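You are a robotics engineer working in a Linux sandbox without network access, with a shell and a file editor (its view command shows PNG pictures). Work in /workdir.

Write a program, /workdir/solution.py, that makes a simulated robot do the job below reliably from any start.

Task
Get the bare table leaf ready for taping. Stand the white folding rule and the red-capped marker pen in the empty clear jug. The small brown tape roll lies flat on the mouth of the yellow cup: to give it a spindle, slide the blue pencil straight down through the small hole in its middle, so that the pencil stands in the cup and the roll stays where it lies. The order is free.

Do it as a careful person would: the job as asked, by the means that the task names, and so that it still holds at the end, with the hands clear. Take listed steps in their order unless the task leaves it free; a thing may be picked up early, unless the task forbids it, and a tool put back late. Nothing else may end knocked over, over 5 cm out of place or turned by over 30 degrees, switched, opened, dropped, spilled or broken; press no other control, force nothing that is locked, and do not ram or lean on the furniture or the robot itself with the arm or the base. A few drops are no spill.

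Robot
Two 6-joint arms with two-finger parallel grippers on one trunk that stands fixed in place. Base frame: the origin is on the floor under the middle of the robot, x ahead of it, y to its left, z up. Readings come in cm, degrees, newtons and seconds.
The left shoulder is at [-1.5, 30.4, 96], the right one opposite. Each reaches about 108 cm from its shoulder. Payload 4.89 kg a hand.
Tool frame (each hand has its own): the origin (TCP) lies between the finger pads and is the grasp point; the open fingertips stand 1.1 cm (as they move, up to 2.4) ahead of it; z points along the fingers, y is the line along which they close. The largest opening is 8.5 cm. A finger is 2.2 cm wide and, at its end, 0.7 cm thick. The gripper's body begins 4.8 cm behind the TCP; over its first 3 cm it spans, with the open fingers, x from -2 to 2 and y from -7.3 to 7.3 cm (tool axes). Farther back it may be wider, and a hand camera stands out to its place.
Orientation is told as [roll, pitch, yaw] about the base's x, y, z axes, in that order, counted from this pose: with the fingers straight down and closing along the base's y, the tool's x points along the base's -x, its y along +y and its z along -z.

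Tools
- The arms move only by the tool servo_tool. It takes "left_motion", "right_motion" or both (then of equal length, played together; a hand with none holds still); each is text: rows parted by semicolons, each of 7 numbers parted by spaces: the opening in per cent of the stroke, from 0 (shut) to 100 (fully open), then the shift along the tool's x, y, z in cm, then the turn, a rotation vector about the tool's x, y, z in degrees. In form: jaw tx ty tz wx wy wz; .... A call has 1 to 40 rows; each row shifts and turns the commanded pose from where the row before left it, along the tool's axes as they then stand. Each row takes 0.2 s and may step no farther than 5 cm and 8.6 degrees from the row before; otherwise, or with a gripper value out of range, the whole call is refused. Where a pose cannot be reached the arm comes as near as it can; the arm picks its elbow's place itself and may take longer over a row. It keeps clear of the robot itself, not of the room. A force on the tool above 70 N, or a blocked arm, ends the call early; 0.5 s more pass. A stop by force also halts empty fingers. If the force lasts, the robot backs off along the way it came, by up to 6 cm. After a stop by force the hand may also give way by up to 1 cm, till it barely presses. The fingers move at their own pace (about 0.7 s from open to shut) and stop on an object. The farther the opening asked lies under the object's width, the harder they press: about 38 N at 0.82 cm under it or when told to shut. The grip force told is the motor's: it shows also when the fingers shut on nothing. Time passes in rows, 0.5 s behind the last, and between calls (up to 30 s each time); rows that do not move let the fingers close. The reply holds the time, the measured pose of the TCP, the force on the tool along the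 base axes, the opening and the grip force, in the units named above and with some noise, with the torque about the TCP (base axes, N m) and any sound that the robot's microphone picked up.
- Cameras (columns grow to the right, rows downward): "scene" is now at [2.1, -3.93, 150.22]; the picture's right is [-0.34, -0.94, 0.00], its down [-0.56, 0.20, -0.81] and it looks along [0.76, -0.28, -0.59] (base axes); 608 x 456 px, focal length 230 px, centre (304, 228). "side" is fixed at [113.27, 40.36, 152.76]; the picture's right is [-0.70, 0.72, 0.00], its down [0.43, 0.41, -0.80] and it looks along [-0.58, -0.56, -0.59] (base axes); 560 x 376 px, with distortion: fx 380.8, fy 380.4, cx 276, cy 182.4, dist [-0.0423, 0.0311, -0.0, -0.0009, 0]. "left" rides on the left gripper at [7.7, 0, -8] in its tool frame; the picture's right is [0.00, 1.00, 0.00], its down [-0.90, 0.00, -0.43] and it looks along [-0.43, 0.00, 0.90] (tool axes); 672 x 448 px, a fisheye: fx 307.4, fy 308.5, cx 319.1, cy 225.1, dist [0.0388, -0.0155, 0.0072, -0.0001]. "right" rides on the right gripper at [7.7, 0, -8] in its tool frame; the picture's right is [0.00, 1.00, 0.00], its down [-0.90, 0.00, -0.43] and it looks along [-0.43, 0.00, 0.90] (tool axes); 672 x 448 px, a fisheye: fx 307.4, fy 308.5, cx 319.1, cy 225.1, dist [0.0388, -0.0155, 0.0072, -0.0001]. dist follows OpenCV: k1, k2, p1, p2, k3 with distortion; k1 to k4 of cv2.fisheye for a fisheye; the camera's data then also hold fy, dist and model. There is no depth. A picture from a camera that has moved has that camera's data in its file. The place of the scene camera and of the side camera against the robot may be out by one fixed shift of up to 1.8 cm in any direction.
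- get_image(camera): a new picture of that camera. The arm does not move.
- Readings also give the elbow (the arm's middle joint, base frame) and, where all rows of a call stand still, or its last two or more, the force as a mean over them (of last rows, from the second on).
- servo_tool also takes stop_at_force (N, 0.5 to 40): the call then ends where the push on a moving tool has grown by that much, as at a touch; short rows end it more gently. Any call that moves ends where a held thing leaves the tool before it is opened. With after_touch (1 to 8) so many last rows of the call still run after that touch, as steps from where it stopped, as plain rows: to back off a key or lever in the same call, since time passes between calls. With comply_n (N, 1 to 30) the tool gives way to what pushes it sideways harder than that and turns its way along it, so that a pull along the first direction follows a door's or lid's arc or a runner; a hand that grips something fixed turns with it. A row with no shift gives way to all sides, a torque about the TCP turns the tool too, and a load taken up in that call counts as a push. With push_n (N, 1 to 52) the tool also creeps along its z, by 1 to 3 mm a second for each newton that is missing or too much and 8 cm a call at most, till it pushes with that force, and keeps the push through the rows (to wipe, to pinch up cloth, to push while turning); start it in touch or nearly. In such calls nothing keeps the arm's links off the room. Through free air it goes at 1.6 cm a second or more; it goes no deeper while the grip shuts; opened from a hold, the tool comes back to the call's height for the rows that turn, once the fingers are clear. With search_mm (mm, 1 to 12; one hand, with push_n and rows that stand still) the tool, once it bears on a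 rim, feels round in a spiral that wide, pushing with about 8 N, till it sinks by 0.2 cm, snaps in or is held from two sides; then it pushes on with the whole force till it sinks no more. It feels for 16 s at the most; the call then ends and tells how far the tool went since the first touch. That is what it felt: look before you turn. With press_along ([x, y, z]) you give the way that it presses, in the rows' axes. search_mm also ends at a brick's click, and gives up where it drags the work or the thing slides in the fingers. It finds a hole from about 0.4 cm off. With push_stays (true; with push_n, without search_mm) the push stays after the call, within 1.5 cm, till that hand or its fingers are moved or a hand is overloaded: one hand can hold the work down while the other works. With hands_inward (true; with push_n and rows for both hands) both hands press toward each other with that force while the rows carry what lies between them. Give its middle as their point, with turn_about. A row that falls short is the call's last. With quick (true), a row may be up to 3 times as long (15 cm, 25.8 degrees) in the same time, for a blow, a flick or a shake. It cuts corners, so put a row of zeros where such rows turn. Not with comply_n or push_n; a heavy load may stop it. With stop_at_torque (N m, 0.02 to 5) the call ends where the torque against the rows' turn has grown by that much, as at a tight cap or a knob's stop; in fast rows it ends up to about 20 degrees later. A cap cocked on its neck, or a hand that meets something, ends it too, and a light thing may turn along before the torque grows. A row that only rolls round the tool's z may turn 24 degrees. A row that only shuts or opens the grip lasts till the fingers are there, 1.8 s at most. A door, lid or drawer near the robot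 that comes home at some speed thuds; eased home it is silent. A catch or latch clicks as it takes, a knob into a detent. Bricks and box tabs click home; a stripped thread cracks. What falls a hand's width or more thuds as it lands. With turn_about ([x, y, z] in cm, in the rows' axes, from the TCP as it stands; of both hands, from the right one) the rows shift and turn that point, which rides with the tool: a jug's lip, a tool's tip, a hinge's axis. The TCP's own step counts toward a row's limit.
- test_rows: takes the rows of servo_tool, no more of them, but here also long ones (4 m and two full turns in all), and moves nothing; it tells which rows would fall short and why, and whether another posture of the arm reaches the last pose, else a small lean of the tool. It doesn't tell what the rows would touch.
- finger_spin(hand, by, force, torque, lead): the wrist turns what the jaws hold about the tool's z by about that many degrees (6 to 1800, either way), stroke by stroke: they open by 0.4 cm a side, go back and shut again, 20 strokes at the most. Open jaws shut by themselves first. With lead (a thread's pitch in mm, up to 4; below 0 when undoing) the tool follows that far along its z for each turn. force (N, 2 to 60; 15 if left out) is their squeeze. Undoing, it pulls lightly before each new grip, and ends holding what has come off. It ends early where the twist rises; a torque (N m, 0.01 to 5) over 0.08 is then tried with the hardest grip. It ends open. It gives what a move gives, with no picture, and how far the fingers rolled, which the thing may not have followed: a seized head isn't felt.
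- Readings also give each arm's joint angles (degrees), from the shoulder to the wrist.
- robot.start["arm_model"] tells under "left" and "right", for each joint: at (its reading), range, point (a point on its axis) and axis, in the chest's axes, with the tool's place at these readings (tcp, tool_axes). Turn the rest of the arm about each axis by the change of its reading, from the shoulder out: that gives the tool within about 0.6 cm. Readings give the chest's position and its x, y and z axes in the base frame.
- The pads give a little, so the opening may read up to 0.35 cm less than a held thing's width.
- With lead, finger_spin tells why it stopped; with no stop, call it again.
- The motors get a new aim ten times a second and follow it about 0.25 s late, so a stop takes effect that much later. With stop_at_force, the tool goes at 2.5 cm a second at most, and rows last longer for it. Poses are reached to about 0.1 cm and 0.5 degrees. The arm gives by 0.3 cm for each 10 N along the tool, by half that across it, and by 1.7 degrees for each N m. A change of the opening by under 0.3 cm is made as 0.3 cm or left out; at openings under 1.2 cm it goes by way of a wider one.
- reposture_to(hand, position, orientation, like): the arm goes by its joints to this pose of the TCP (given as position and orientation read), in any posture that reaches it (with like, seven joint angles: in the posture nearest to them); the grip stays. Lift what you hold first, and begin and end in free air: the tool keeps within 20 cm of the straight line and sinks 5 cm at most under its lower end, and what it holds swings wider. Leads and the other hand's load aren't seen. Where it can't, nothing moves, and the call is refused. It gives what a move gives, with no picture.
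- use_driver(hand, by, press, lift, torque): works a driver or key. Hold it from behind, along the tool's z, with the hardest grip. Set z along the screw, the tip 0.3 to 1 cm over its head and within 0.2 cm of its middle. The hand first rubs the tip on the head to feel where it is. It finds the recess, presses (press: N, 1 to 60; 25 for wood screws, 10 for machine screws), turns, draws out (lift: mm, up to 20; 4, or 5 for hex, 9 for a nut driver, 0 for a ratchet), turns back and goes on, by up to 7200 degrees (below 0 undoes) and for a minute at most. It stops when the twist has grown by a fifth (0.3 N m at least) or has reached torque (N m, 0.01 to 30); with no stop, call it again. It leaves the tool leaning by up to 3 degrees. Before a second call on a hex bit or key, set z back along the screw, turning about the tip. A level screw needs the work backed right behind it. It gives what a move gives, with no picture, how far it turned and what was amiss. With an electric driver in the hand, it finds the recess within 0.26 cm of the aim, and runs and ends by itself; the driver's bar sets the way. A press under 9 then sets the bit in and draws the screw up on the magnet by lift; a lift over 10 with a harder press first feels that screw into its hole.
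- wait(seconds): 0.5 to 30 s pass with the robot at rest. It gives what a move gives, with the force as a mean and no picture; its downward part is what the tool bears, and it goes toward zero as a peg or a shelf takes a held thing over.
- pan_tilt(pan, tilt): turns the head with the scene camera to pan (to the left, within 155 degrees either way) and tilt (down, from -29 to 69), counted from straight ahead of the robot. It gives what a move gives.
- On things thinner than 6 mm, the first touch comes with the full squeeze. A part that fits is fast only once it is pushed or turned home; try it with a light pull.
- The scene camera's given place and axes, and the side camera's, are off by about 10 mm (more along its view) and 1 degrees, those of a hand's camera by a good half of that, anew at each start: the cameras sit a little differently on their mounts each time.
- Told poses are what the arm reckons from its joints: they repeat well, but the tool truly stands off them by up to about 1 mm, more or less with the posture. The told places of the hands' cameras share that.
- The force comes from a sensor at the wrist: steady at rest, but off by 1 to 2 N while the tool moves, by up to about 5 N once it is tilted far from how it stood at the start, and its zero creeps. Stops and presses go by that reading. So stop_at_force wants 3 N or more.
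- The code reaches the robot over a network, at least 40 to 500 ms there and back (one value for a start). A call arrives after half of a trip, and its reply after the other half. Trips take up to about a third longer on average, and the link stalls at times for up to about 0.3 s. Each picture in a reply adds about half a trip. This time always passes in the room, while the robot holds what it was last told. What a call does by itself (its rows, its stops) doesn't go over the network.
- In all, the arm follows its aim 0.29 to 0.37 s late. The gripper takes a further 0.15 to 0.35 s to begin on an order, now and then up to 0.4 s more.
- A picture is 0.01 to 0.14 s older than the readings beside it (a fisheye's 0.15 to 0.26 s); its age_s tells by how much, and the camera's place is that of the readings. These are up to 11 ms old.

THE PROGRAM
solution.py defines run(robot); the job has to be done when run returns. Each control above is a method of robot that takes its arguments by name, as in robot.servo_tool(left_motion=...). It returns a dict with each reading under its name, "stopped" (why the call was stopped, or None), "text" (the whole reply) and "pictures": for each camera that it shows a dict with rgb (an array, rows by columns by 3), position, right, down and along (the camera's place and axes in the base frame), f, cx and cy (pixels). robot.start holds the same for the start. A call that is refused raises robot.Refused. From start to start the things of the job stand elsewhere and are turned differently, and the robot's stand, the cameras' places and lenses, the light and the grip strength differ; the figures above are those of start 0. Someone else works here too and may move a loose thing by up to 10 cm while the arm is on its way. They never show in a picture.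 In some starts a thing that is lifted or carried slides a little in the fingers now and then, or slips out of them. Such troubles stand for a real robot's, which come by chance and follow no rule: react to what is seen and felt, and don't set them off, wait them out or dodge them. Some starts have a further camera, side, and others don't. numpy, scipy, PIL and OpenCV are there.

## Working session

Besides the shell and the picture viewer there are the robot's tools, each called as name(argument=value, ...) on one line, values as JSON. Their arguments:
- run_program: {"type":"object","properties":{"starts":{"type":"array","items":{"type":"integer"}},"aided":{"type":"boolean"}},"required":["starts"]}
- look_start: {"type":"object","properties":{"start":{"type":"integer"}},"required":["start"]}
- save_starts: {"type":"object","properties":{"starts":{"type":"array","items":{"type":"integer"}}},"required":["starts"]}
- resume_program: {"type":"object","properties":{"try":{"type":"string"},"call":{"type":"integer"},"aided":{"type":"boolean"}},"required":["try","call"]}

Start 0 reads:
clock: 0.0
left_position: [38.47, 5.23, 120.57]
left_orientation: [0.0, -0.1, -0.1]
left_contact_force: [0.0, 0.0, 0.0]
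left_wrist_torque: [0.0, 0.0, 0.0]
left_gripper_width: 8.53
left_grip_force: 0.1
left_joint angles: [32.7, -2.1, 0.0, 82.8, 80.8, 90.0, 32.7]
left_elbow: [4.31, 42.21, 138.5]
right_position: [44.78, -33.7, 125.16]
right_orientation: [0.0, 0.0, 0.0]
right_contact_force: [0.0, 0.0, 0.0]
right_wrist_torque: [0.0, 0.0, 0.0]
right_gripper_width: 8.53
right_grip_force: 0.1
right_joint angles: [-7.7, -13.6, 0.0, 85.7, 72.1, 90.0, -7.7]
right_elbow: [-3.8, -40.0, 137.3]
chest position: [0.01, -0.01, 95.99]
chest axes: [[1.0, 0.0, 0.0], [0.0, 1.0, 0.0], [0.0, 0.0, 1.0]]
head pan, tilt: [-20.2, 36.3]
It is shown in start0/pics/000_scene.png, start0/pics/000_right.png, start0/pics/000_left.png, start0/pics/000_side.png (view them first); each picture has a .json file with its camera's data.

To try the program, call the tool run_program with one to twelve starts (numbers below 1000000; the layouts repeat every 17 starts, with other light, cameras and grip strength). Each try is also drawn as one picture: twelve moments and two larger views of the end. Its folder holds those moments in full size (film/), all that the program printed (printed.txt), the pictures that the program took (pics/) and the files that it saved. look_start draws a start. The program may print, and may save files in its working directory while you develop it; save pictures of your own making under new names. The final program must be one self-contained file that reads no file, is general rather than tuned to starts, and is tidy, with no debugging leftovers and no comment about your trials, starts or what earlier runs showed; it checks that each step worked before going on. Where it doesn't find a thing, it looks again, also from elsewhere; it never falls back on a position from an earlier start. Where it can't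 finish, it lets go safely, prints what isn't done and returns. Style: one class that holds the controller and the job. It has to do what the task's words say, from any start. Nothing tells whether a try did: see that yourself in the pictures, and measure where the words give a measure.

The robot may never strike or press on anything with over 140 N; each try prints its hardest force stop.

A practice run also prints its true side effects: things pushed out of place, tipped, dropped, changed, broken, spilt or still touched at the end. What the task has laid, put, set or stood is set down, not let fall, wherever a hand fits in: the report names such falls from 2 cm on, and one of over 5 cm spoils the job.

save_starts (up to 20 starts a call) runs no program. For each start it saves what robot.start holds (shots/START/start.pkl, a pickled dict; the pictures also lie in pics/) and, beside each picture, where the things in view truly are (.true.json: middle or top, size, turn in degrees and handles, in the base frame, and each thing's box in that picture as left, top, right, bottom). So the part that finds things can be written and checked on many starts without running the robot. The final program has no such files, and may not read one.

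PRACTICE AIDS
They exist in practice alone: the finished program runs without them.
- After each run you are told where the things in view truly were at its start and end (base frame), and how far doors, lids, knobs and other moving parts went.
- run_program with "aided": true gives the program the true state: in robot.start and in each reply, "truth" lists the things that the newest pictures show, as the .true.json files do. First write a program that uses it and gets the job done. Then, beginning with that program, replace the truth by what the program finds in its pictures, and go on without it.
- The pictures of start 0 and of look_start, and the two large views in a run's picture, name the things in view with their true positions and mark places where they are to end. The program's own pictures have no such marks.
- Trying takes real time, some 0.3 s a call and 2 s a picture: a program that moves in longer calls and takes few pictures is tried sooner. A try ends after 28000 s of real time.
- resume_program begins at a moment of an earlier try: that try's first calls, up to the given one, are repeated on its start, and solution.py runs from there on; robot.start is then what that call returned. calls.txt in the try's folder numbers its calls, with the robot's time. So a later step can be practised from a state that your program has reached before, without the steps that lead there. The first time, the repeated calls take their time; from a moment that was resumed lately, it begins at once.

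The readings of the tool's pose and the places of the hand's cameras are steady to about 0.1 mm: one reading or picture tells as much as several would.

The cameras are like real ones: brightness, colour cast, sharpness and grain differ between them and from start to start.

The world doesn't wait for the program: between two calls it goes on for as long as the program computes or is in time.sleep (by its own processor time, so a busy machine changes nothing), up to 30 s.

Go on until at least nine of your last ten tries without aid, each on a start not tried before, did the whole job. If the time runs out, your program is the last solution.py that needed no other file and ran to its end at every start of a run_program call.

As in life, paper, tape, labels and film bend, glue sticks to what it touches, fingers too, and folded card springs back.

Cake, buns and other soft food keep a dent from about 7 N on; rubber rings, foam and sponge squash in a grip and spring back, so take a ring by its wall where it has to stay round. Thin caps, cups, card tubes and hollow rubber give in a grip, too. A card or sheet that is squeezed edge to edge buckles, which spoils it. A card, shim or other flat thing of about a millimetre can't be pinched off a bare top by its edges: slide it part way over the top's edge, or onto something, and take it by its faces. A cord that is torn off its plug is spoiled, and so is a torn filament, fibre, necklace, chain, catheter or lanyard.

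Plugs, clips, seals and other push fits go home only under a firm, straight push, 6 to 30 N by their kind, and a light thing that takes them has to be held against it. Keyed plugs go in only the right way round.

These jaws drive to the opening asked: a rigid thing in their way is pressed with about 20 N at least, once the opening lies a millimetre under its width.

```bash
cd /workdir; ls -laR . | head -50; for f in start0/pics/*.json; do echo $f; cat $f; echo; done; nproc; python3 -c "import numpy, scipy, cv2, PIL; print(numpy.__version__, scipy.__version__, cv2.__version__, PIL.__version__)"; python3 --version
```

```text
.:
total 16
drwxr-xr-x  4 agent agent 4096 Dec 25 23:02 .
drwxr-xr-x 22 root  root  4096 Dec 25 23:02 ..
drwxr-xr-x  2 agent agent 4096 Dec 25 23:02 pics
drwxr-xr-x  3 agent agent 4096 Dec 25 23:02 start0

./pics:
total 8
drwxr-xr-x 2 agent agent 4096 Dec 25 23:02 .
drwxr-xr-x 4 agent agent 4096 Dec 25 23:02 ..

./start0:
total 12
drwxr-xr-x 3 agent agent 4096 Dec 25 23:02 .
drwxr-xr-x 4 agent agent 4096 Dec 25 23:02 ..
drwxr-xr-x 2 agent agent 4096 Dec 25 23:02 pics

./start0/pics:
total 1640
drwxr-xr-x 2 agent agent   4096 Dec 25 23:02 .
drwxr-xr-x 3 agent agent   4096 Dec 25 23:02 ..
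-rw-r--r-- 1 agent agent    269 Jan  1  1970 000_left.json
-rw-r--r-- 1 agent agent 438312 Jan  1  1970 000_left.png
-rw-r--r-- 1 agent agent    272 Jan  1  1970 000_right.json
-rw-r--r-- 1 agent agent 405339 Jan  1  1970 000_right.png
-rw-r--r-- 1 agent agent    195 Jan  1  1970 000_scene.json
-rw-r--r-- 1 agent agent 456403 Jan  1  1970 000_scene.png
-rw-r--r-- 1 agent agent    272 Jan  1  1970 000_side.json
-rw-r--r-- 1 agent agent 344778 Jan  1  1970 000_side.png
start0/pics/000_left.json
{"position": [30.65, 5.17, 128.61], "right": [0.0017, 1.0, -0.0005], "down": [0.902, -0.0012, 0.4317], "along": [0.4317, -0.0012, -0.902], "f": 307.4, "cx": 319.1, "cy": 225.1, "fy": 308.5, "dist": [0.0388, -0.0155, 0.0072, -0.0001], "model": "fisheye", "age_s": 0.213}
start0/pics/000_right.json
{"position": [37.0, -33.69, 133.18], "right": [0.0006, 1.0, -0.0002], "down": [0.9027, -0.0005, 0.4302], "along": [0.4302, -0.0003, -0.9027], "f": 307.4, "cx": 319.1, "cy": 225.1, "fy": 308.5, "dist": [0.0388, -0.0155, 0.0072, -0.0001], "model": "fisheye", "age_s": 0.216}
start0/pics/000_scene.json
{"position": [2.1, -3.93, 150.22], "right": [-0.3447, -0.9387, 0.0], "down": [-0.5559, 0.2042, -0.8058], "along": [0.7564, -0.2778, -0.5922], "f": 229.5, "cx": 304.0, "cy": 228.0, "age_s": 0.018}
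start0/pics/000_side.json
{"position": [113.27, 40.36, 152.76], "right": [-0.696, 0.718, 0.0], "down": [0.4267, 0.4136, -0.8043], "along": [-0.5775, -0.5598, -0.5942], "f": 380.8, "cx": 276.0, "cy": 182.4, "fy": 380.4, "dist": [-0.0423, 0.0311, -0.0, -0.0009, 0], "model": "radial", "age_s": 0.026}
2
2.3.5 1.16.1 4.12.0 12.3.0
Python 3.13.15
```

View /workdir/start0/pics/000_scene.png

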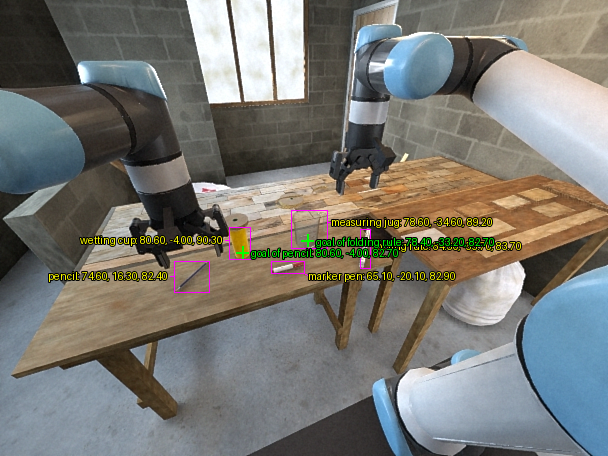

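View /workdir/start0/pics/000_right.png

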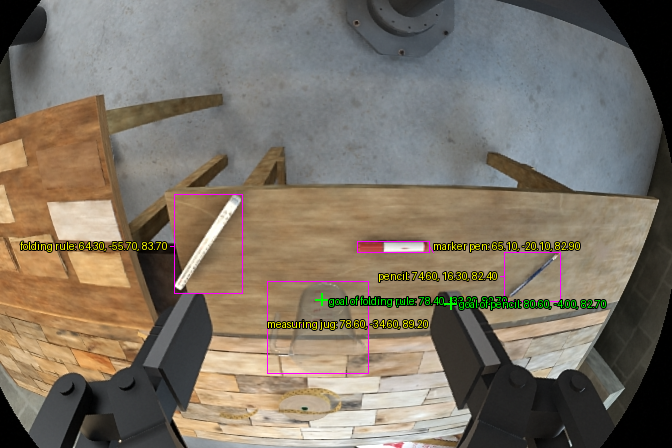

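View /workdir/start0/pics/000_left.png

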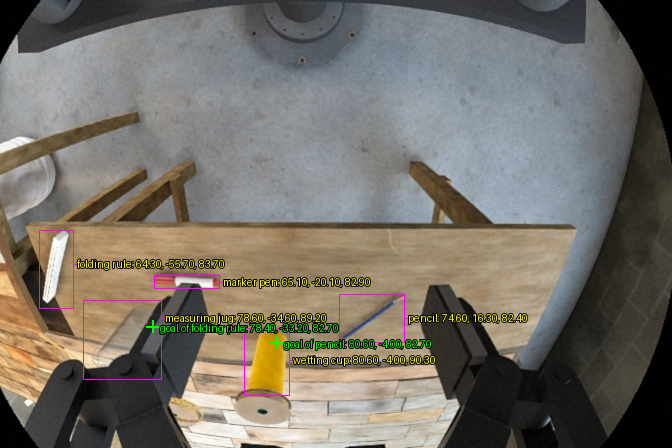

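View /workdir/start0/pics/000_side.png

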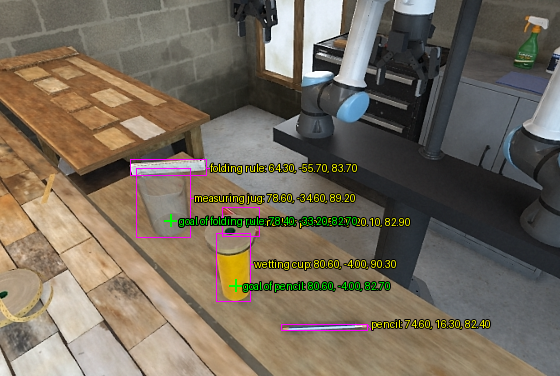

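save_starts(starts=[0,1,2,3,4,5,6,7,8,9,10,11,12,13,14,15,16])

```text
shots/0: start.pkl, pics/000_scene.true.json, pics/000_right.true.json, pics/000_left.true.json, pics/000_side.true.json
shots/1: start.pkl, pics/000_scene.true.json, pics/000_right.true.json, pics/000_left.true.json, pics/000_side.true.json
shots/2: start.pkl, pics/000_scene.true.json, pics/000_right.true.json, pics/000_left.true.json, pics/000_side.true.json
shots/3: start.pkl, pics/000_scene.true.json, pics/000_right.true.json, pics/000_left.true.json, pics/000_side.true.json
shots/4: start.pkl, pics/000_scene.true.json, pics/000_right.true.json, pics/000_left.true.json, pics/000_side.true.json
shots/5: start.pkl, pics/000_scene.true.json, pics/000_right.true.json, pics/000_left.true.json, pics/000_side.true.json
shots/6: start.pkl, pics/000_scene.true.json, pics/000_right.true.json, pics/000_left.true.json, pics/000_side.true.json
shots/7: start.pkl, pics/000_scene.true.json, pics/000_right.true.json, pics/000_left.true.json, pics/000_side.true.json
shots/8: start.pkl, pics/000_scene.true.json, pics/000_right.true.json, pics/000_left.true.json, pics/000_side.true.json
shots/9: start.pkl, pics/000_scene.true.json, pics/000_right.true.json, pics/000_left.true.json, pics/000_side.true.json
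shots/10: start.pkl, pics/000_scene.true.json, pics/000_right.true.json, pics/000_left.true.json, pics/000_side.true.json
shots/11: start.pkl, pics/000_scene.true.json, pics/000_right.true.json, pics/000_left.true.json, pics/000_side.true.json
shots/12: start.pkl, pics/000_scene.true.json, pics/000_right.true.json, pics/000_left.true.json, pics/000_side.true.json
shots/13: start.pkl, pics/000_scene.true.json, pics/000_right.true.json, pics/000_left.true.json, pics/000_side.true.json
shots/14: start.pkl, pics/000_scene.true.json, pics/000_right.true.json, pics/000_left.true.json, pics/000_side.true.json
shots/15: start.pkl, pics/000_scene.true.json, pics/000_right.true.json, pics/000_left.true.json, pics/000_side.true.json
shots/16: start.pkl, pics/000_scene.true.json, pics/000_right.true.json, pics/000_left.true.json, pics/000_side.true.json
```

```bash
cd /workdir; ls -R shots/0; for c in scene right left side; do echo $c; cat shots/0/pics/000_$c.true.json; echo; done; python3 -c "
import pickle, numpy as np
s=pickle.load(open('shots/0/start.pkl','rb'))
def show(d,ind=0):
    for k,v in d.items():
        if isinstance(v,dict):
            print(' '*ind+str(k)+':'); show(v,ind+2)
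        elif isinstance(v,np.ndarray) and v.size>50: print(' '*ind+str(k), v.shape, v.dtype)
        else: print(' '*ind+str(k), repr(v))
show(s)
"
```

```text
shots/0:
pics
start.pkl

shots/0/pics:
000_left.json
000_left.png
000_left.true.json
000_right.json
000_right.png
000_right.true.json
000_scene.json
000_scene.png
000_scene.true.json
000_side.json
000_side.png
000_side.true.json
scene
{"time_s": 0.0, "things": [{"name": "marker pen", "centre": [65.1, -20.1, 82.9], "size": [13.5, 2.0, 1.8], "yaw": -91.0, "tilt": 0, "foot_top_z": [82.0, 83.8], "box": [271, 261, 304, 273]}, {"name": "measuring jug", "centre": [78.6, -34.6, 89.2], "size": [17.3, 12.0, 14.5], "yaw": -83.0, "tilt": 0, "foot_top_z": [82.0, 96.5], "handles": [[79.6, -42.6, 90.0]], "box": [291, 210, 327, 248]}, {"name": "folding rule", "centre": [64.3, -55.7, 83.7], "size": [23.5, 1.7, 3.4], "yaw": -39.0, "tilt": 0, "foot_top_z": [82.0, 85.4], "box": [360, 229, 370, 268]}, {"name": "pencil", "centre": [74.6, 16.3, 82.4], "size": [17.2, 0.8, 0.8], "yaw": -44.0, "tilt": 0, "foot_top_z": [82.0, 82.8], "box": [174, 261, 209, 292]}, {"name": "wetting cup", "centre": [80.6, -4.0, 90.3], "size": [6.8, 6.8, 16.5], "yaw": 52.0, "tilt": 0, "foot_top_z": [82.0, 98.5], "box": [229, 227, 250, 259]}]}
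right
{"time_s": 0.0, "things": [{"name": "marker pen", "centre": [65.1, -20.1, 82.9], "size": [13.5, 2.0, 1.8], "yaw": -91.0, "tilt": 0, "foot_top_z": [82.0, 83.8], "box": [357, 241, 429, 252]}, {"name": "measuring jug", "centre": [78.6, -34.6, 89.2], "size": [17.3, 12.0, 14.5], "yaw": -83.0, "tilt": 0, "foot_top_z": [82.0, 96.5], "handles": [[79.6, -42.6, 90.0]], "box": [267, 281, 368, 373]}, {"name": "folding rule", "centre": [64.3, -55.7, 83.7], "size": [23.5, 1.7, 3.4], "yaw": -39.0, "tilt": 0, "foot_top_z": [82.0, 85.4], "box": [174, 194, 242, 293]}, {"name": "pencil", "centre": [74.6, 16.3, 82.4], "size": [17.2, 0.8, 0.8], "yaw": -44.0, "tilt": 0, "foot_top_z": [82.0, 82.8], "box": [504, 252, 560, 301]}, {"name": "wetting cup", "centre": [80.6, -4.0, 90.3], "size": [6.8, 6.8, 16.5], "yaw": 52.0, "tilt": 0, "foot_top_z": [82.0, 98.5]}]}
left
{"time_s": 0.0, "things": [{"name": "marker pen", "centre": [65.1, -20.1, 82.9], "size": [13.5, 2.0, 1.8], "yaw": -91.0, "tilt": 0, "foot_top_z": [82.0, 83.8], "box": [154, 275, 219, 288]}, {"name": "measuring jug", "centre": [78.6, -34.6, 89.2], "size": [17.3, 12.0, 14.5], "yaw": -83.0, "tilt": 0, "foot_top_z": [82.0, 96.5], "handles": [[79.6, -42.6, 90.0]], "box": [83, 300, 161, 379]}, {"name": "folding rule", "centre": [64.3, -55.7, 83.7], "size": [23.5, 1.7, 3.4], "yaw": -39.0, "tilt": 0, "foot_top_z": [82.0, 85.4], "box": [39, 230, 73, 308]}, {"name": "pencil", "centre": [74.6, 16.3, 82.4], "size": [17.2, 0.8, 0.8], "yaw": -44.0, "tilt": 0, "foot_top_z": [82.0, 82.8], "box": [339, 294, 404, 342]}, {"name": "wetting cup", "centre": [80.6, -4.0, 90.3], "size": [6.8, 6.8, 16.5], "yaw": 52.0, "tilt": 0, "foot_top_z": [82.0, 98.5], "box": [244, 328, 289, 395]}]}
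side
{"time_s": 0.0, "things": [{"name": "marker pen", "centre": [65.1, -20.1, 82.9], "size": [13.5, 2.0, 1.8], "yaw": -91.0, "tilt": 0, "foot_top_z": [82.0, 83.8], "box": [222, 207, 259, 236]}, {"name": "measuring jug", "centre": [78.6, -34.6, 89.2], "size": [17.3, 12.0, 14.5], "yaw": -83.0, "tilt": 0, "foot_top_z": [82.0, 96.5], "handles": [[79.6, -42.6, 90.0]], "box": [136, 168, 190, 237]}, {"name": "folding rule", "centre": [64.3, -55.7, 83.7], "size": [23.5, 1.7, 3.4], "yaw": -39.0, "tilt": 0, "foot_top_z": [82.0, 85.4], "box": [130, 159, 206, 175]}, {"name": "pencil", "centre": [74.6, 16.3, 82.4], "size": [17.2, 0.8, 0.8], "yaw": -44.0, "tilt": 0, "foot_top_z": [82.0, 82.8], "box": [281, 324, 367, 330]}, {"name": "wetting cup", "centre": [80.6, -4.0, 90.3], "size": [6.8, 6.8, 16.5], "yaw": 52.0, "tilt": 0, "foot_top_z": [82.0, 98.5], "box": [216, 233, 250, 301]}]}
stopped None
text 'clock: 0.0\nleft_position: [38.47, 5.23, 120.57]\nleft_orientation: [0.0, -0.1, -0.1]\nleft_contact_force: [0.0, 0.0, 0.0]\nleft_wrist_torque: [0.0, 0.0, 0.0]\nleft_gripper_width: 8.53\nleft_grip_force: 0.1\nleft_joint angles: [32.7, -2.1, 0.0, 82.8, 80.8, 90.0, 32.7]\nleft_elbow: [4.31, 42.21, 138.5]\nright_position: [44.78, -33.7, 125.16]\nright_orientation: [0.0, 0.0, 0.0]\nright_contact_force: [0.0, 0.0, 0.0]\nright_wrist_torque: [0.0, 0.0, 0.0]\nright_gripper_width: 8.53\nright_grip_force: 0.1\nright_joint angles: [-7.7, -13.6, 0.0, 85.7, 72.1, 90.0, -7.7]\nright_elbow: [-3.8, -40.0, 137.3]\nchest position: [0.01, -0.01, 95.99]\nchest axes: [[1.0, 0.0, 0.0], [0.0, 1.0, 0.0], [0.0, 0.0, 1.0]]\nhead pan, tilt: [-20.2, 36.3]'
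clock 0.0
left_position [38.47, 5.23, 120.57]
left_orientation [0.0, -0.1, -0.1]
left_contact_force [0.0, 0.0, 0.0]
left_wrist_torque [0.0, 0.0, 0.0]
left_gripper_width 8.53
left_grip_force 0.1
left_joint angles [32.7, -2.1, 0.0, 82.8, 80.8, 90.0, 32.7]
left_elbow [4.31, 42.21, 138.5]
right_position [44.78, -33.7, 125.16]
right_orientation [0.0, 0.0, 0.0]
right_contact_force [0.0, 0.0, 0.0]
right_wrist_torque [0.0, 0.0, 0.0]
right_gripper_width 8.53
right_grip_force 0.1
right_joint angles [-7.7, -13.6, 0.0, 85.7, 72.1, 90.0, -7.7]
right_elbow [-3.8, -40.0, 137.3]
chest position [0.01, -0.01, 95.99]
chest axes [[1.0, 0.0, 0.0], [0.0, 1.0, 0.0], [0.0, 0.0, 1.0]]
head pan, tilt [-20.2, 36.3]
pictures:
  scene:
    position array([  2.1 ,  -3.93, 150.22])
    right array([-0.3447, -0.9387,  0.    ])
    down array([-0.5559,  0.2042, -0.8058])
    along array([ 0.7564, -0.2778, -0.5922])
    f 229.5
    cx 304.0
    cy 228.0
    age_s 0.018
    rgb (456, 608, 3) uint8
  right:
    position array([ 37.  , -33.69, 133.18])
    right array([ 6.e-04,  1.e+00, -2.e-04])
    down array([ 9.027e-01, -5.000e-04,  4.302e-01])
    along array([ 4.302e-01, -3.000e-04, -9.027e-01])
    f 307.4
    cx 319.1
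    cy 225.1
    fy 308.5
    dist array([ 0.0388, -0.0155,  0.0072, -0.0001])
    model 'fisheye'
    age_s 0.216
    rgb (448, 672, 3) uint8
  left:
    position array([ 30.65,   5.17, 128.61])
    right array([ 1.7e-03,  1.0e+00, -5.0e-04])
    down array([ 0.902 , -0.0012,  0.4317])
    along array([ 0.4317, -0.0012, -0.902 ])
    f 307.4
    cx 319.1
    cy 225.1
    fy 308.5
    dist array([ 0.0388, -0.0155,  0.0072, -0.0001])
    model 'fisheye'
    age_s 0.213
    rgb (448, 672, 3) uint8
  side:
    position array([113.27,  40.36, 152.76])
    right array([-0.696,  0.718,  0.   ])
    down array([ 0.4267,  0.4136, -0.8043])
    along array([-0.5775, -0.5598, -0.5942])
    f 380.8
    cx 276.0
    cy 182.4
    fy 380.4
    dist array([-0.0423,  0.0311, -0.    , -0.0009,  0.    ])
    model 'radial'
    age_s 0.026
    rgb (376, 560, 3) uint8
arm_model:
  left:
    at [32.73, -2.08, 0.0, 82.85, 80.84, 90.05, 32.65]
    range [[-170.0, 170.0], [-95.0, 112.0], [0.0, 0.0], [2.0, 164.0], [-66.0, 273.0], [-170.0, 170.0], [-175.0, 175.0]]
    point [[6.0, 42.0, 0.0], [-1.46, 30.39, 0.0], [-1.46, 30.39, 0.0], [4.32, 42.24, 42.47], [36.88, 21.33, 48.76], [30.01, 10.64, 48.76], [38.44, 5.24, 38.77]]
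    axis [[0.0, 0.0, -1.0], [0.5406, 0.8413, 0.0], [0.0, 0.0, 0.0], [0.5406, 0.8413, 0.0], [-0.5406, -0.8413, 0.0], [0.8413, -0.5406, 0.0013], [-0.0015, 0.0, 1.0]]
    slides [False, False, False, False, False, False, False]
    tcp [38.46, 5.24, 24.57]
    tool_axes [[-1.0, 0.0013, -0.0015], [0.0013, 1.0, 0.0], [0.0015, 0.0, -1.0]]
  right:
    at [-7.71, -13.59, 0.0, 85.69, 72.08, 89.97, -7.7]
    range [[-170.0, 170.0], [-95.0, 112.0], [0.0, 0.0], [2.0, 164.0], [-66.0, 273.0], [-170.0, 170.0], [-175.0, 175.0]]
    point [[6.0, -42.0, 0.0], [7.85, -28.32, 0.0], [7.85, -28.32, 0.0], [-3.8, -39.97, 41.31], [33.16, -44.97, 53.36], [34.86, -32.38, 53.36], [44.77, -33.72, 43.36]]
    axis [[0.0, 0.0, 1.0], [0.1341, 0.991, 0.0], [0.0, 0.0, 0.0], [0.1341, 0.991, 0.0], [-0.1341, -0.991, 0.0], [-0.991, 0.1341, 0.0002], [-0.0001, 0.0005, -1.0]]
    slides [False, False, False, False, False, False, False]
    tcp [44.77, -33.71, 29.15]
    tool_axes [[-1.0, 0.0001, 0.0001], [0.0001, 1.0, 0.0005], [-0.0001, 0.0005, -1.0]]
```

```bash
cd /workdir; mkdir -p dev; cat > dev/summ.py <<'E'
import json,glob,pickle,sys,numpy as np
for s in sorted(int(p.split('/')[1]) for p in glob.glob('shots/*')):
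    T={}
    for f in glob.glob(f'shots/{s}/pics/*.true.json'):
        for t in json.load(open(f))['things']: T[t['name']]=t
    st=pickle.load(open(f'shots/{s}/start.pkl','rb'))
    print('start',s,list(st['pictures']), 'L',st['left_position'],st['left_orientation'],'R',st['right_position'],st['right_orientation'],st['head pan, tilt'],st['chest position'])
    for n in sorted(T):
        t=T[n]; print('    ',n.ljust(15),t['centre'],t['size'],t['yaw'],t['tilt'],t['foot_top_z'],t.get('handles',''))
E
python3 dev/summ.py
```

```text
start 0 ['scene', 'right', 'left', 'side'] L [38.47, 5.23, 120.57] [0.0, -0.1, -0.1] R [44.78, -33.7, 125.16] [0.0, 0.0, 0.0] [-20.2, 36.3] [0.01, -0.01, 95.99]
     folding rule    [64.3, -55.7, 83.7] [23.5, 1.7, 3.4] -39.0 0 [82.0, 85.4] 
     marker pen      [65.1, -20.1, 82.9] [13.5, 2.0, 1.8] -91.0 0 [82.0, 83.8] 
     measuring jug   [78.6, -34.6, 89.2] [17.3, 12.0, 14.5] -83.0 0 [82.0, 96.5] [[79.6, -42.6, 90.0]]
     pencil          [74.6, 16.3, 82.4] [17.2, 0.8, 0.8] -44.0 0 [82.0, 82.8] 
     wetting cup     [80.6, -4.0, 90.3] [6.8, 6.8, 16.5] 52.0 0 [82.0, 98.5] 
start 1 ['scene', 'right', 'left', 'side'] L [44.21, 17.27, 125.61] [-0.1, -0.1, 0.1] R [44.33, -16.73, 125.66] [0.0, 0.1, 0.1] [-9.1, 44.5] [-0.01, 0.01, 96.01]
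     folding rule    [74.7, -47.3, 83.7] [23.5, 1.7, 3.4] 138.0 0 [82.0, 85.4] 
     marker pen      [52.9, 3.0, 82.9] [13.5, 2.0, 1.8] -73.0 0 [82.0, 83.8] 
     measuring jug   [71.6, -14.5, 89.2] [17.3, 12.0, 14.5] 145.0 0 [82.0, 96.5] [[65.0, -10.0, 90.0]]
     pencil          [74.0, 37.9, 82.4] [17.2, 0.8, 0.8] -144.0 0 [82.0, 82.8] 
     small tape roll [56.6, 15.8, 99.3] [9.0, 9.0, 1.6] -44.0 0 [98.5, 100.1] 
     wetting cup     [56.6, 15.8, 90.3] [6.8, 6.8, 16.5] -44.0 0 [82.0, 98.5] 
start 2 ['scene', 'right', 'left', 'side'] L [37.24, 10.82, 125.73] [-0.1, 0.0, 0.2] R [45.7, -32.46, 124.41] [0.0, -0.1, 0.0] [-18.1, 51.7] [0.01, 0.01, 96.01]
     folding rule    [61.4, -58.9, 83.7] [23.5, 1.7, 3.4] -74.0 0 [82.0, 85.4] 
     marker pen      [75.5, -17.4, 82.9] [13.5, 2.0, 1.8] -115.0 0 [82.0, 83.8] 
     measuring jug   [59.2, -26.3, 89.2] [17.3, 12.0, 14.5] 141.0 0 [82.0, 96.5] [[52.9, -21.3, 90.0]]
     pencil          [82.2, 30.9, 82.4] [17.2, 0.8, 0.8] 83.0 0 [82.0, 82.8] 
     small tape roll [52.4, 6.1, 99.3] [9.0, 9.0, 1.6] -151.0 0 [98.5, 100.1] 
     wetting cup     [52.4, 6.1, 90.3] [6.8, 6.8, 16.5] -151.0 0 [82.0, 98.5] 
start 3 ['scene', 'right', 'left', 'side'] L [39.18, 26.74, 129.91] [0.0, 0.0, 0.0] R [37.96, -8.11, 129.62] [0.0, 0.0, -0.1] [15.3, 42.7] [-0.02, 0.0, 96.0]
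     folding rule    [57.9, -19.1, 83.7] [23.5, 1.7, 3.4] 114.0 0 [82.0, 85.4] 
     marker pen      [63.2, 24.2, 82.9] [13.5, 2.0, 1.8] -95.0 0 [82.0, 83.8] 
     measuring jug   [75.8, -0.7, 89.2] [17.3, 12.0, 14.5] 71.0 0 [82.0, 96.5] [[78.4, 6.9, 90.0]]
     pencil          [73.2, 50.3, 82.4] [17.2, 0.8, 0.8] -148.0 0 [82.0, 82.8] 
     wetting cup     [82.8, 21.8, 90.3] [6.8, 6.8, 16.5] 76.0 0 [82.0, 98.5] 
start 4 ['scene', 'right', 'left', 'side'] L [45.88, 12.14, 121.5] [0.0, -0.1, -0.1] R [34.49, -17.81, 130.21] [0.1, 0.0, 0.0] [-7.2, 43.2] [-0.0, -0.01, 95.99]
     folding rule    [59.5, -59.5, 83.7] [23.5, 1.7, 3.4] 10.0 0 [82.0, 85.4] 
     marker pen      [57.7, -7.3, 82.9] [13.5, 2.0, 1.8] 117.0 0 [82.0, 83.8] 
     measuring jug   [71.4, -30.0, 89.2] [17.3, 12.0, 14.5] 80.0 0 [82.0, 96.5] [[72.8, -22.1, 90.0]]
     pencil          [52.0, 29.8, 82.4] [17.2, 0.8, 0.8] -117.0 8 [81.9, 82.8] 
     small tape roll [59.9, 15.0, 99.3] [9.0, 9.0, 1.6] -176.0 0 [98.5, 100.1] 
     wetting cup     [59.9, 15.0, 90.3] [6.8, 6.8, 16.5] -176.0 0 [82.0, 98.5] 
start 5 ['scene', 'right', 'left', 'side'] L [49.7, 25.96, 123.77] [0.0, 0.0, 0.0] R [38.08, -7.46, 122.4] [0.0, 0.0, 0.0] [6.1, 40.8] [0.01, -0.0, 96.01]
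     folding rule    [68.2, -24.7, 83.7] [23.5, 1.7, 3.4] 88.0 0 [82.0, 85.4] 
     marker pen      [77.7, 15.6, 82.9] [13.5, 2.0, 1.8] 147.0 0 [82.0, 83.8] 
     measuring jug   [76.8, -2.5, 89.2] [17.3, 12.0, 14.5] 87.0 0 [82.0, 96.5] [[77.2, 5.5, 90.0]]
     pencil          [78.2, 46.2, 82.4] [17.2, 0.8, 0.8] -83.0 0 [82.0, 82.8] 
     small tape roll [58.1, 24.9, 99.3] [9.0, 9.0, 1.6] 38.0 0 [98.5, 100.1] 
     wetting cup     [58.1, 24.9, 90.3] [6.8, 6.8, 16.5] 38.0 0 [82.0, 98.5] 
start 6 ['scene', 'right', 'left', 'side'] L [47.3, 30.08, 124.06] [0.0, 0.0, 0.0] R [45.79, -12.32, 122.92] [0.1, 0.0, -0.1] [10.0, 36.2] [0.01, -0.0, 96.01]
     folding rule    [62.2, -29.1, 83.7] [23.5, 1.7, 3.4] -93.0 0 [82.0, 85.4] 
     marker pen      [80.6, 9.4, 82.9] [13.5, 2.0, 1.8] -145.0 0 [82.0, 83.8] 
     measuring jug   [65.3, -3.9, 89.2] [17.3, 12.0, 14.5] -173.0 0 [82.0, 96.5] [[57.3, -4.9, 90.0]]
     pencil          [79.3, 60.9, 82.4] [17.2, 0.8, 0.8] -176.0 0 [82.0, 82.8] 
     small tape roll [70.7, 31.9, 99.3] [9.0, 9.0, 1.6] -175.0 0 [98.5, 100.1] 
     wetting cup     [70.7, 31.9, 90.3] [6.8, 6.8, 16.5] -175.0 0 [82.0, 98.5] 
start 7 ['scene', 'right', 'left', 'side'] L [38.59, 4.02, 120.0] [-0.1, -0.1, 0.0] R [33.19, -20.07, 130.35] [0.1, 0.0, 0.0] [-19.2, 48.5] [0.01, 0.01, 96.01]
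     folding rule    [64.2, -48.6, 83.7] [23.5, 1.7, 3.4] 170.0 0 [82.0, 85.4] 
     marker pen      [60.6, -11.9, 82.9] [13.5, 2.0, 1.8] 5.0 0 [82.0, 83.8] 
     measuring jug   [72.0, -34.8, 89.2] [17.3, 12.0, 14.5] -154.0 0 [82.0, 96.5] [[64.8, -38.4, 90.0]]
     pencil          [56.8, 6.7, 82.4] [17.2, 0.8, 0.8] -179.0 0 [82.0, 82.8] 
     wetting cup     [78.2, 11.8, 90.3] [6.8, 6.8, 16.5] -111.0 0 [82.0, 98.5] 
start 8 ['scene', 'right', 'left', 'side'] L [44.62, 15.91, 124.88] [0.0, 0.1, 0.0] R [54.15, -30.15, 121.24] [0.0, -0.1, 0.1] [-5.6, 34.3] [0.01, 0.0, 96.0]
     folding rule    [70.5, -49.0, 83.7] [23.5, 1.7, 3.4] 50.0 0 [82.0, 85.4] 
     marker pen      [55.6, 0.7, 82.9] [13.5, 2.0, 1.8] 131.0 0 [82.0, 83.8] 
     measuring jug   [68.8, -21.5, 89.2] [17.3, 12.0, 14.5] -42.0 0 [82.0, 96.5] [[74.8, -26.8, 90.0]]
     pencil          [79.5, 32.1, 82.4] [17.2, 0.8, 0.8] 94.0 0 [82.0, 82.8] 
     small tape roll [63.1, 14.5, 99.3] [9.0, 9.0, 1.6] -136.0 0 [98.5, 100.1] 
     wetting cup     [63.1, 14.5, 90.3] [6.8, 6.8, 16.5] -136.0 0 [82.0, 98.5] 
start 9 ['scene', 'right', 'left', 'side'] L [44.21, 34.44, 126.38] [0.0, 0.0, 0.0] R [38.08, -7.49, 123.63] [0.0, 0.0, 0.0] [11.6, 36.1] [0.01, 0.01, 96.0]
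     folding rule    [64.6, -28.3, 83.7] [23.5, 1.7, 3.4] -143.0 0 [82.0, 85.4] 
     marker pen      [51.0, 17.1, 82.9] [13.5, 2.0, 1.8] -49.0 0 [82.0, 83.8] 
     measuring jug   [68.0, 8.5, 89.2] [17.3, 12.0, 14.5] 18.0 0 [82.0, 96.5] [[75.6, 10.9, 90.0]]
     pencil          [51.8, 52.5, 82.4] [17.2, 0.8, 0.8] -22.0 0 [82.0, 82.8] 
     small tape roll [68.7, 25.0, 99.3] [9.0, 9.0, 1.6] -148.0 0 [98.5, 100.1] 
     wetting cup     [68.7, 25.0, 90.3] [6.8, 6.8, 16.5] -148.0 0 [82.0, 98.5] 
start 10 ['scene', 'right', 'left', 'side'] L [45.24, 14.25, 123.3] [0.0, 0.0, 0.0] R [48.62, -27.97, 121.17] [0.0, -0.1, 0.0] [1.7, 31.0] [0.0, -0.01, 96.01]
     folding rule    [57.9, -31.6, 83.7] [23.5, 1.7, 3.4] 77.0 0 [82.0, 85.4] 
     marker pen      [75.7, -9.1, 82.9] [13.5, 2.0, 1.8] 2.0 0 [82.0, 83.8] 
     measuring jug   [77.4, -33.5, 89.2] [17.3, 12.0, 14.5] 96.0 0 [82.0, 96.5] [[76.6, -25.5, 90.0]]
     pencil          [61.8, 40.5, 82.4] [17.2, 0.8, 0.8] 121.0 0 [82.0, 82.8] 
     small tape roll [80.0, -16.4, 99.3] [9.0, 9.0, 1.6] -79.0 0 [98.5, 100.1] 
     wetting cup     [80.0, -16.4, 90.3] [6.8, 6.8, 16.5] -79.0 0 [82.0, 98.5] 
start 11 ['scene', 'right', 'left', 'side'] L [38.86, 0.93, 128.57] [0.0, 0.0, 0.0] R [44.33, -34.31, 122.36] [0.0, 0.0, 0.0] [-23.2, 48.0] [-0.01, 0.01, 96.01]
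     folding rule    [76.2, -58.8, 83.7] [23.5, 1.7, 3.4] 30.0 0 [82.0, 85.4] 
     marker pen      [58.4, -36.1, 82.9] [13.5, 2.0, 1.8] 88.0 0 [82.0, 83.8] 
     measuring jug   [80.0, -38.9, 89.2] [17.3, 12.0, 14.5] -7.0 0 [82.0, 96.5] [[87.9, -39.9, 90.0]]
     pencil          [80.0, 17.5, 82.4] [17.2, 0.8, 0.8] 103.0 0 [82.0, 82.8] 
     small tape roll [64.4, 0.0, 99.3] [9.0, 9.0, 1.6] 93.0 0 [98.5, 100.1] 
     wetting cup     [64.4, 0.0, 90.3] [6.8, 6.8, 16.5] 93.0 0 [82.0, 98.5] 
start 12 ['scene', 'right', 'left', 'side'] L [51.84, 28.87, 120.12] [0.0, 0.0, 0.0] R [38.03, -7.74, 123.31] [0.0, -0.1, 0.0] [-0.5, 37.9] [0.0, -0.01, 96.0]
     folding rule    [61.8, -38.0, 83.7] [23.5, 1.7, 3.4] -38.0 0 [82.0, 85.4] 
     marker pen      [65.5, 6.8, 82.9] [13.5, 2.0, 1.8] 96.0 0 [82.0, 83.8] 
     measuring jug   [77.8, -16.2, 89.2] [17.3, 12.0, 14.5] 27.0 0 [82.0, 96.5] [[84.9, -12.5, 90.0]]
     pencil          [59.8, 48.4, 82.4] [17.2, 0.8, 0.8] 159.0 9 [81.9, 82.8] 
     small tape roll [64.1, 34.2, 99.3] [9.0, 9.0, 1.6] -90.0 0 [98.5, 100.1] 
     wetting cup     [64.1, 34.2, 90.3] [6.8, 6.8, 16.5] -90.0 0 [82.0, 98.5] 
start 13 ['scene', 'right', 'left', 'side'] L [38.51, 4.65, 120.49] [0.0, 0.0, 0.0] R [52.58, -44.64, 120.42] [0.0, 0.0, 0.0] [-8.7, 55.3] [-0.01, 0.01, 96.01]
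     folding rule    [48.8, -48.7, 83.7] [23.5, 1.7, 3.4] 87.0 0 [82.0, 85.4] 
     marker pen      [52.7, -26.5, 82.9] [13.5, 2.0, 1.8] -148.0 0 [82.0, 83.8] 
     measuring jug   [68.9, -44.7, 89.2] [17.3, 12.0, 14.5] -79.0 0 [82.0, 96.5] [[70.4, -52.6, 90.0]]
     pencil          [48.4, 22.0, 82.4] [17.2, 0.8, 0.8] 130.0 9 [81.9, 82.8] 
     small tape roll [64.6, -2.4, 99.3] [9.0, 9.0, 1.6] 165.0 0 [98.5, 100.1] 
     wetting cup     [64.6, -2.4, 90.3] [6.8, 6.8, 16.5] 165.0 0 [82.0, 98.5] 
start 14 ['scene', 'right', 'left', 'side'] L [46.36, 10.0, 121.04] [-0.1, 0.2, 0.0] R [51.03, -23.23, 122.67] [0.0, 0.0, 0.0] [-8.3, 36.5] [0.01, 0.01, 96.0]
     folding rule    [70.6, -30.5, 83.7] [23.5, 1.7, 3.4] 92.0 0 [82.0, 85.4] 
     marker pen      [57.0, -31.3, 82.9] [13.5, 2.0, 1.8] 83.0 0 [82.0, 83.8] 
     measuring jug   [79.1, -14.7, 89.2] [17.3, 12.0, 14.5] 90.0 0 [82.0, 96.5] [[79.1, -6.7, 90.0]]
     pencil          [81.0, 25.9, 82.4] [17.2, 0.8, 0.8] -35.0 0 [82.0, 82.8] 
     small tape roll [59.9, 8.2, 99.3] [9.0, 9.0, 1.6] -169.0 0 [98.5, 100.1] 
     wetting cup     [59.9, 8.2, 90.3] [6.8, 6.8, 16.5] -169.0 0 [82.0, 98.5] 
start 15 ['scene', 'right', 'left', 'side'] L [43.88, 18.01, 124.12] [0.0, 0.0, 0.0] R [41.24, -23.41, 126.99] [0.0, 0.0, 0.0] [-12.0, 43.9] [-0.01, 0.01, 96.0]
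     folding rule    [56.8, -30.5, 83.7] [23.5, 1.7, 3.4] 154.0 0 [82.0, 85.4] 
     marker pen      [57.1, 8.2, 82.9] [13.5, 2.0, 1.8] 73.0 0 [82.0, 83.8] 
     measuring jug   [73.5, -13.4, 89.2] [17.3, 12.0, 14.5] -162.0 0 [82.0, 96.5] [[65.9, -15.9, 90.0]]
     pencil          [72.7, 21.6, 82.4] [17.2, 0.8, 0.8] 158.0 0 [82.0, 82.8] 
     small tape roll [75.4, 7.6, 99.3] [9.0, 9.0, 1.6] 82.0 0 [98.5, 100.1] 
     wetting cup     [75.4, 7.6, 90.3] [6.8, 6.8, 16.5] 82.0 0 [82.0, 98.5] 
start 16 ['scene', 'right', 'left', 'side'] L [47.85, 29.17, 125.14] [0.0, 0.0, 0.1] R [45.46, -13.46, 123.05] [0.0, 0.0, 0.0] [-1.1, 30.7] [-0.02, -0.01, 96.02]
     folding rule    [60.9, -31.2, 83.7] [23.5, 1.7, 3.4] 106.0 0 [82.0, 85.4] 
     marker pen      [63.8, 4.4, 82.9] [13.5, 2.0, 1.8] 86.0 0 [82.0, 83.8] 
     measuring jug   [77.9, 6.0, 89.2] [17.3, 12.0, 14.5] 127.0 0 [82.0, 96.5] [[73.0, 12.4, 90.0]]
     pencil          [66.1, 46.2, 82.4] [17.2, 0.8, 0.8] 136.0 0 [82.0, 82.8] 
     wetting cup     [83.7, 46.5, 90.3] [6.8, 6.8, 16.5] 151.0 0 [82.0, 98.5] 
```

```bash
cd /workdir; cat > dev/mont.py <<'E'
import sys,cv2,numpy as np
def mont(files,out,cols=3,w=None,labels=None):
    ims=[cv2.imread(f) if isinstance(f,str) else f for f in files]
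    if w: ims=[cv2.resize(i,(w,int(i.shape[0]*w/i.shape[1])),interpolation=cv2.INTER_AREA if w<i.shape[1] else cv2.INTER_CUBIC) for i in ims]
    H=max(i.shape[0] for i in ims);W=max(i.shape[1] for i in ims)
    rows=(len(ims)+cols-1)//cols
    M=np.zeros((rows*H,cols*W,3),np.uint8)
    for k,i in enumerate(ims):
        i=i.copy()
        if i.ndim==2: i=cv2.cvtColor(i,cv2.COLOR_GRAY2BGR)
        lab=labels[k] if labels else (files[k][-32:] if isinstance(files[k],str) else str(k))
        cv2.putText(i,lab,(4,14),0,0.45,(0,255,255),1)
        M[k//cols*H:k//cols*H+i.shape[0],k%cols*W:k%cols*W+i.shape[1]]=i
    cv2.imwrite(out,M)
if __name__=='__main__':
    mont(sys.argv[4:],sys.argv[1],int(sys.argv[2]),int(sys.argv[3]) or None)
E
python3 dev/mont.py /tmp/a.png 3 0 shots/{0,1,2,3,4,5,6,7,8}/pics/000_scene.png; python3 dev/mont.py /tmp/b.png 3 0 shots/{9,10,11,12,13,14,15,16}/pics/000_scene.png
```

```text
(no output)
```

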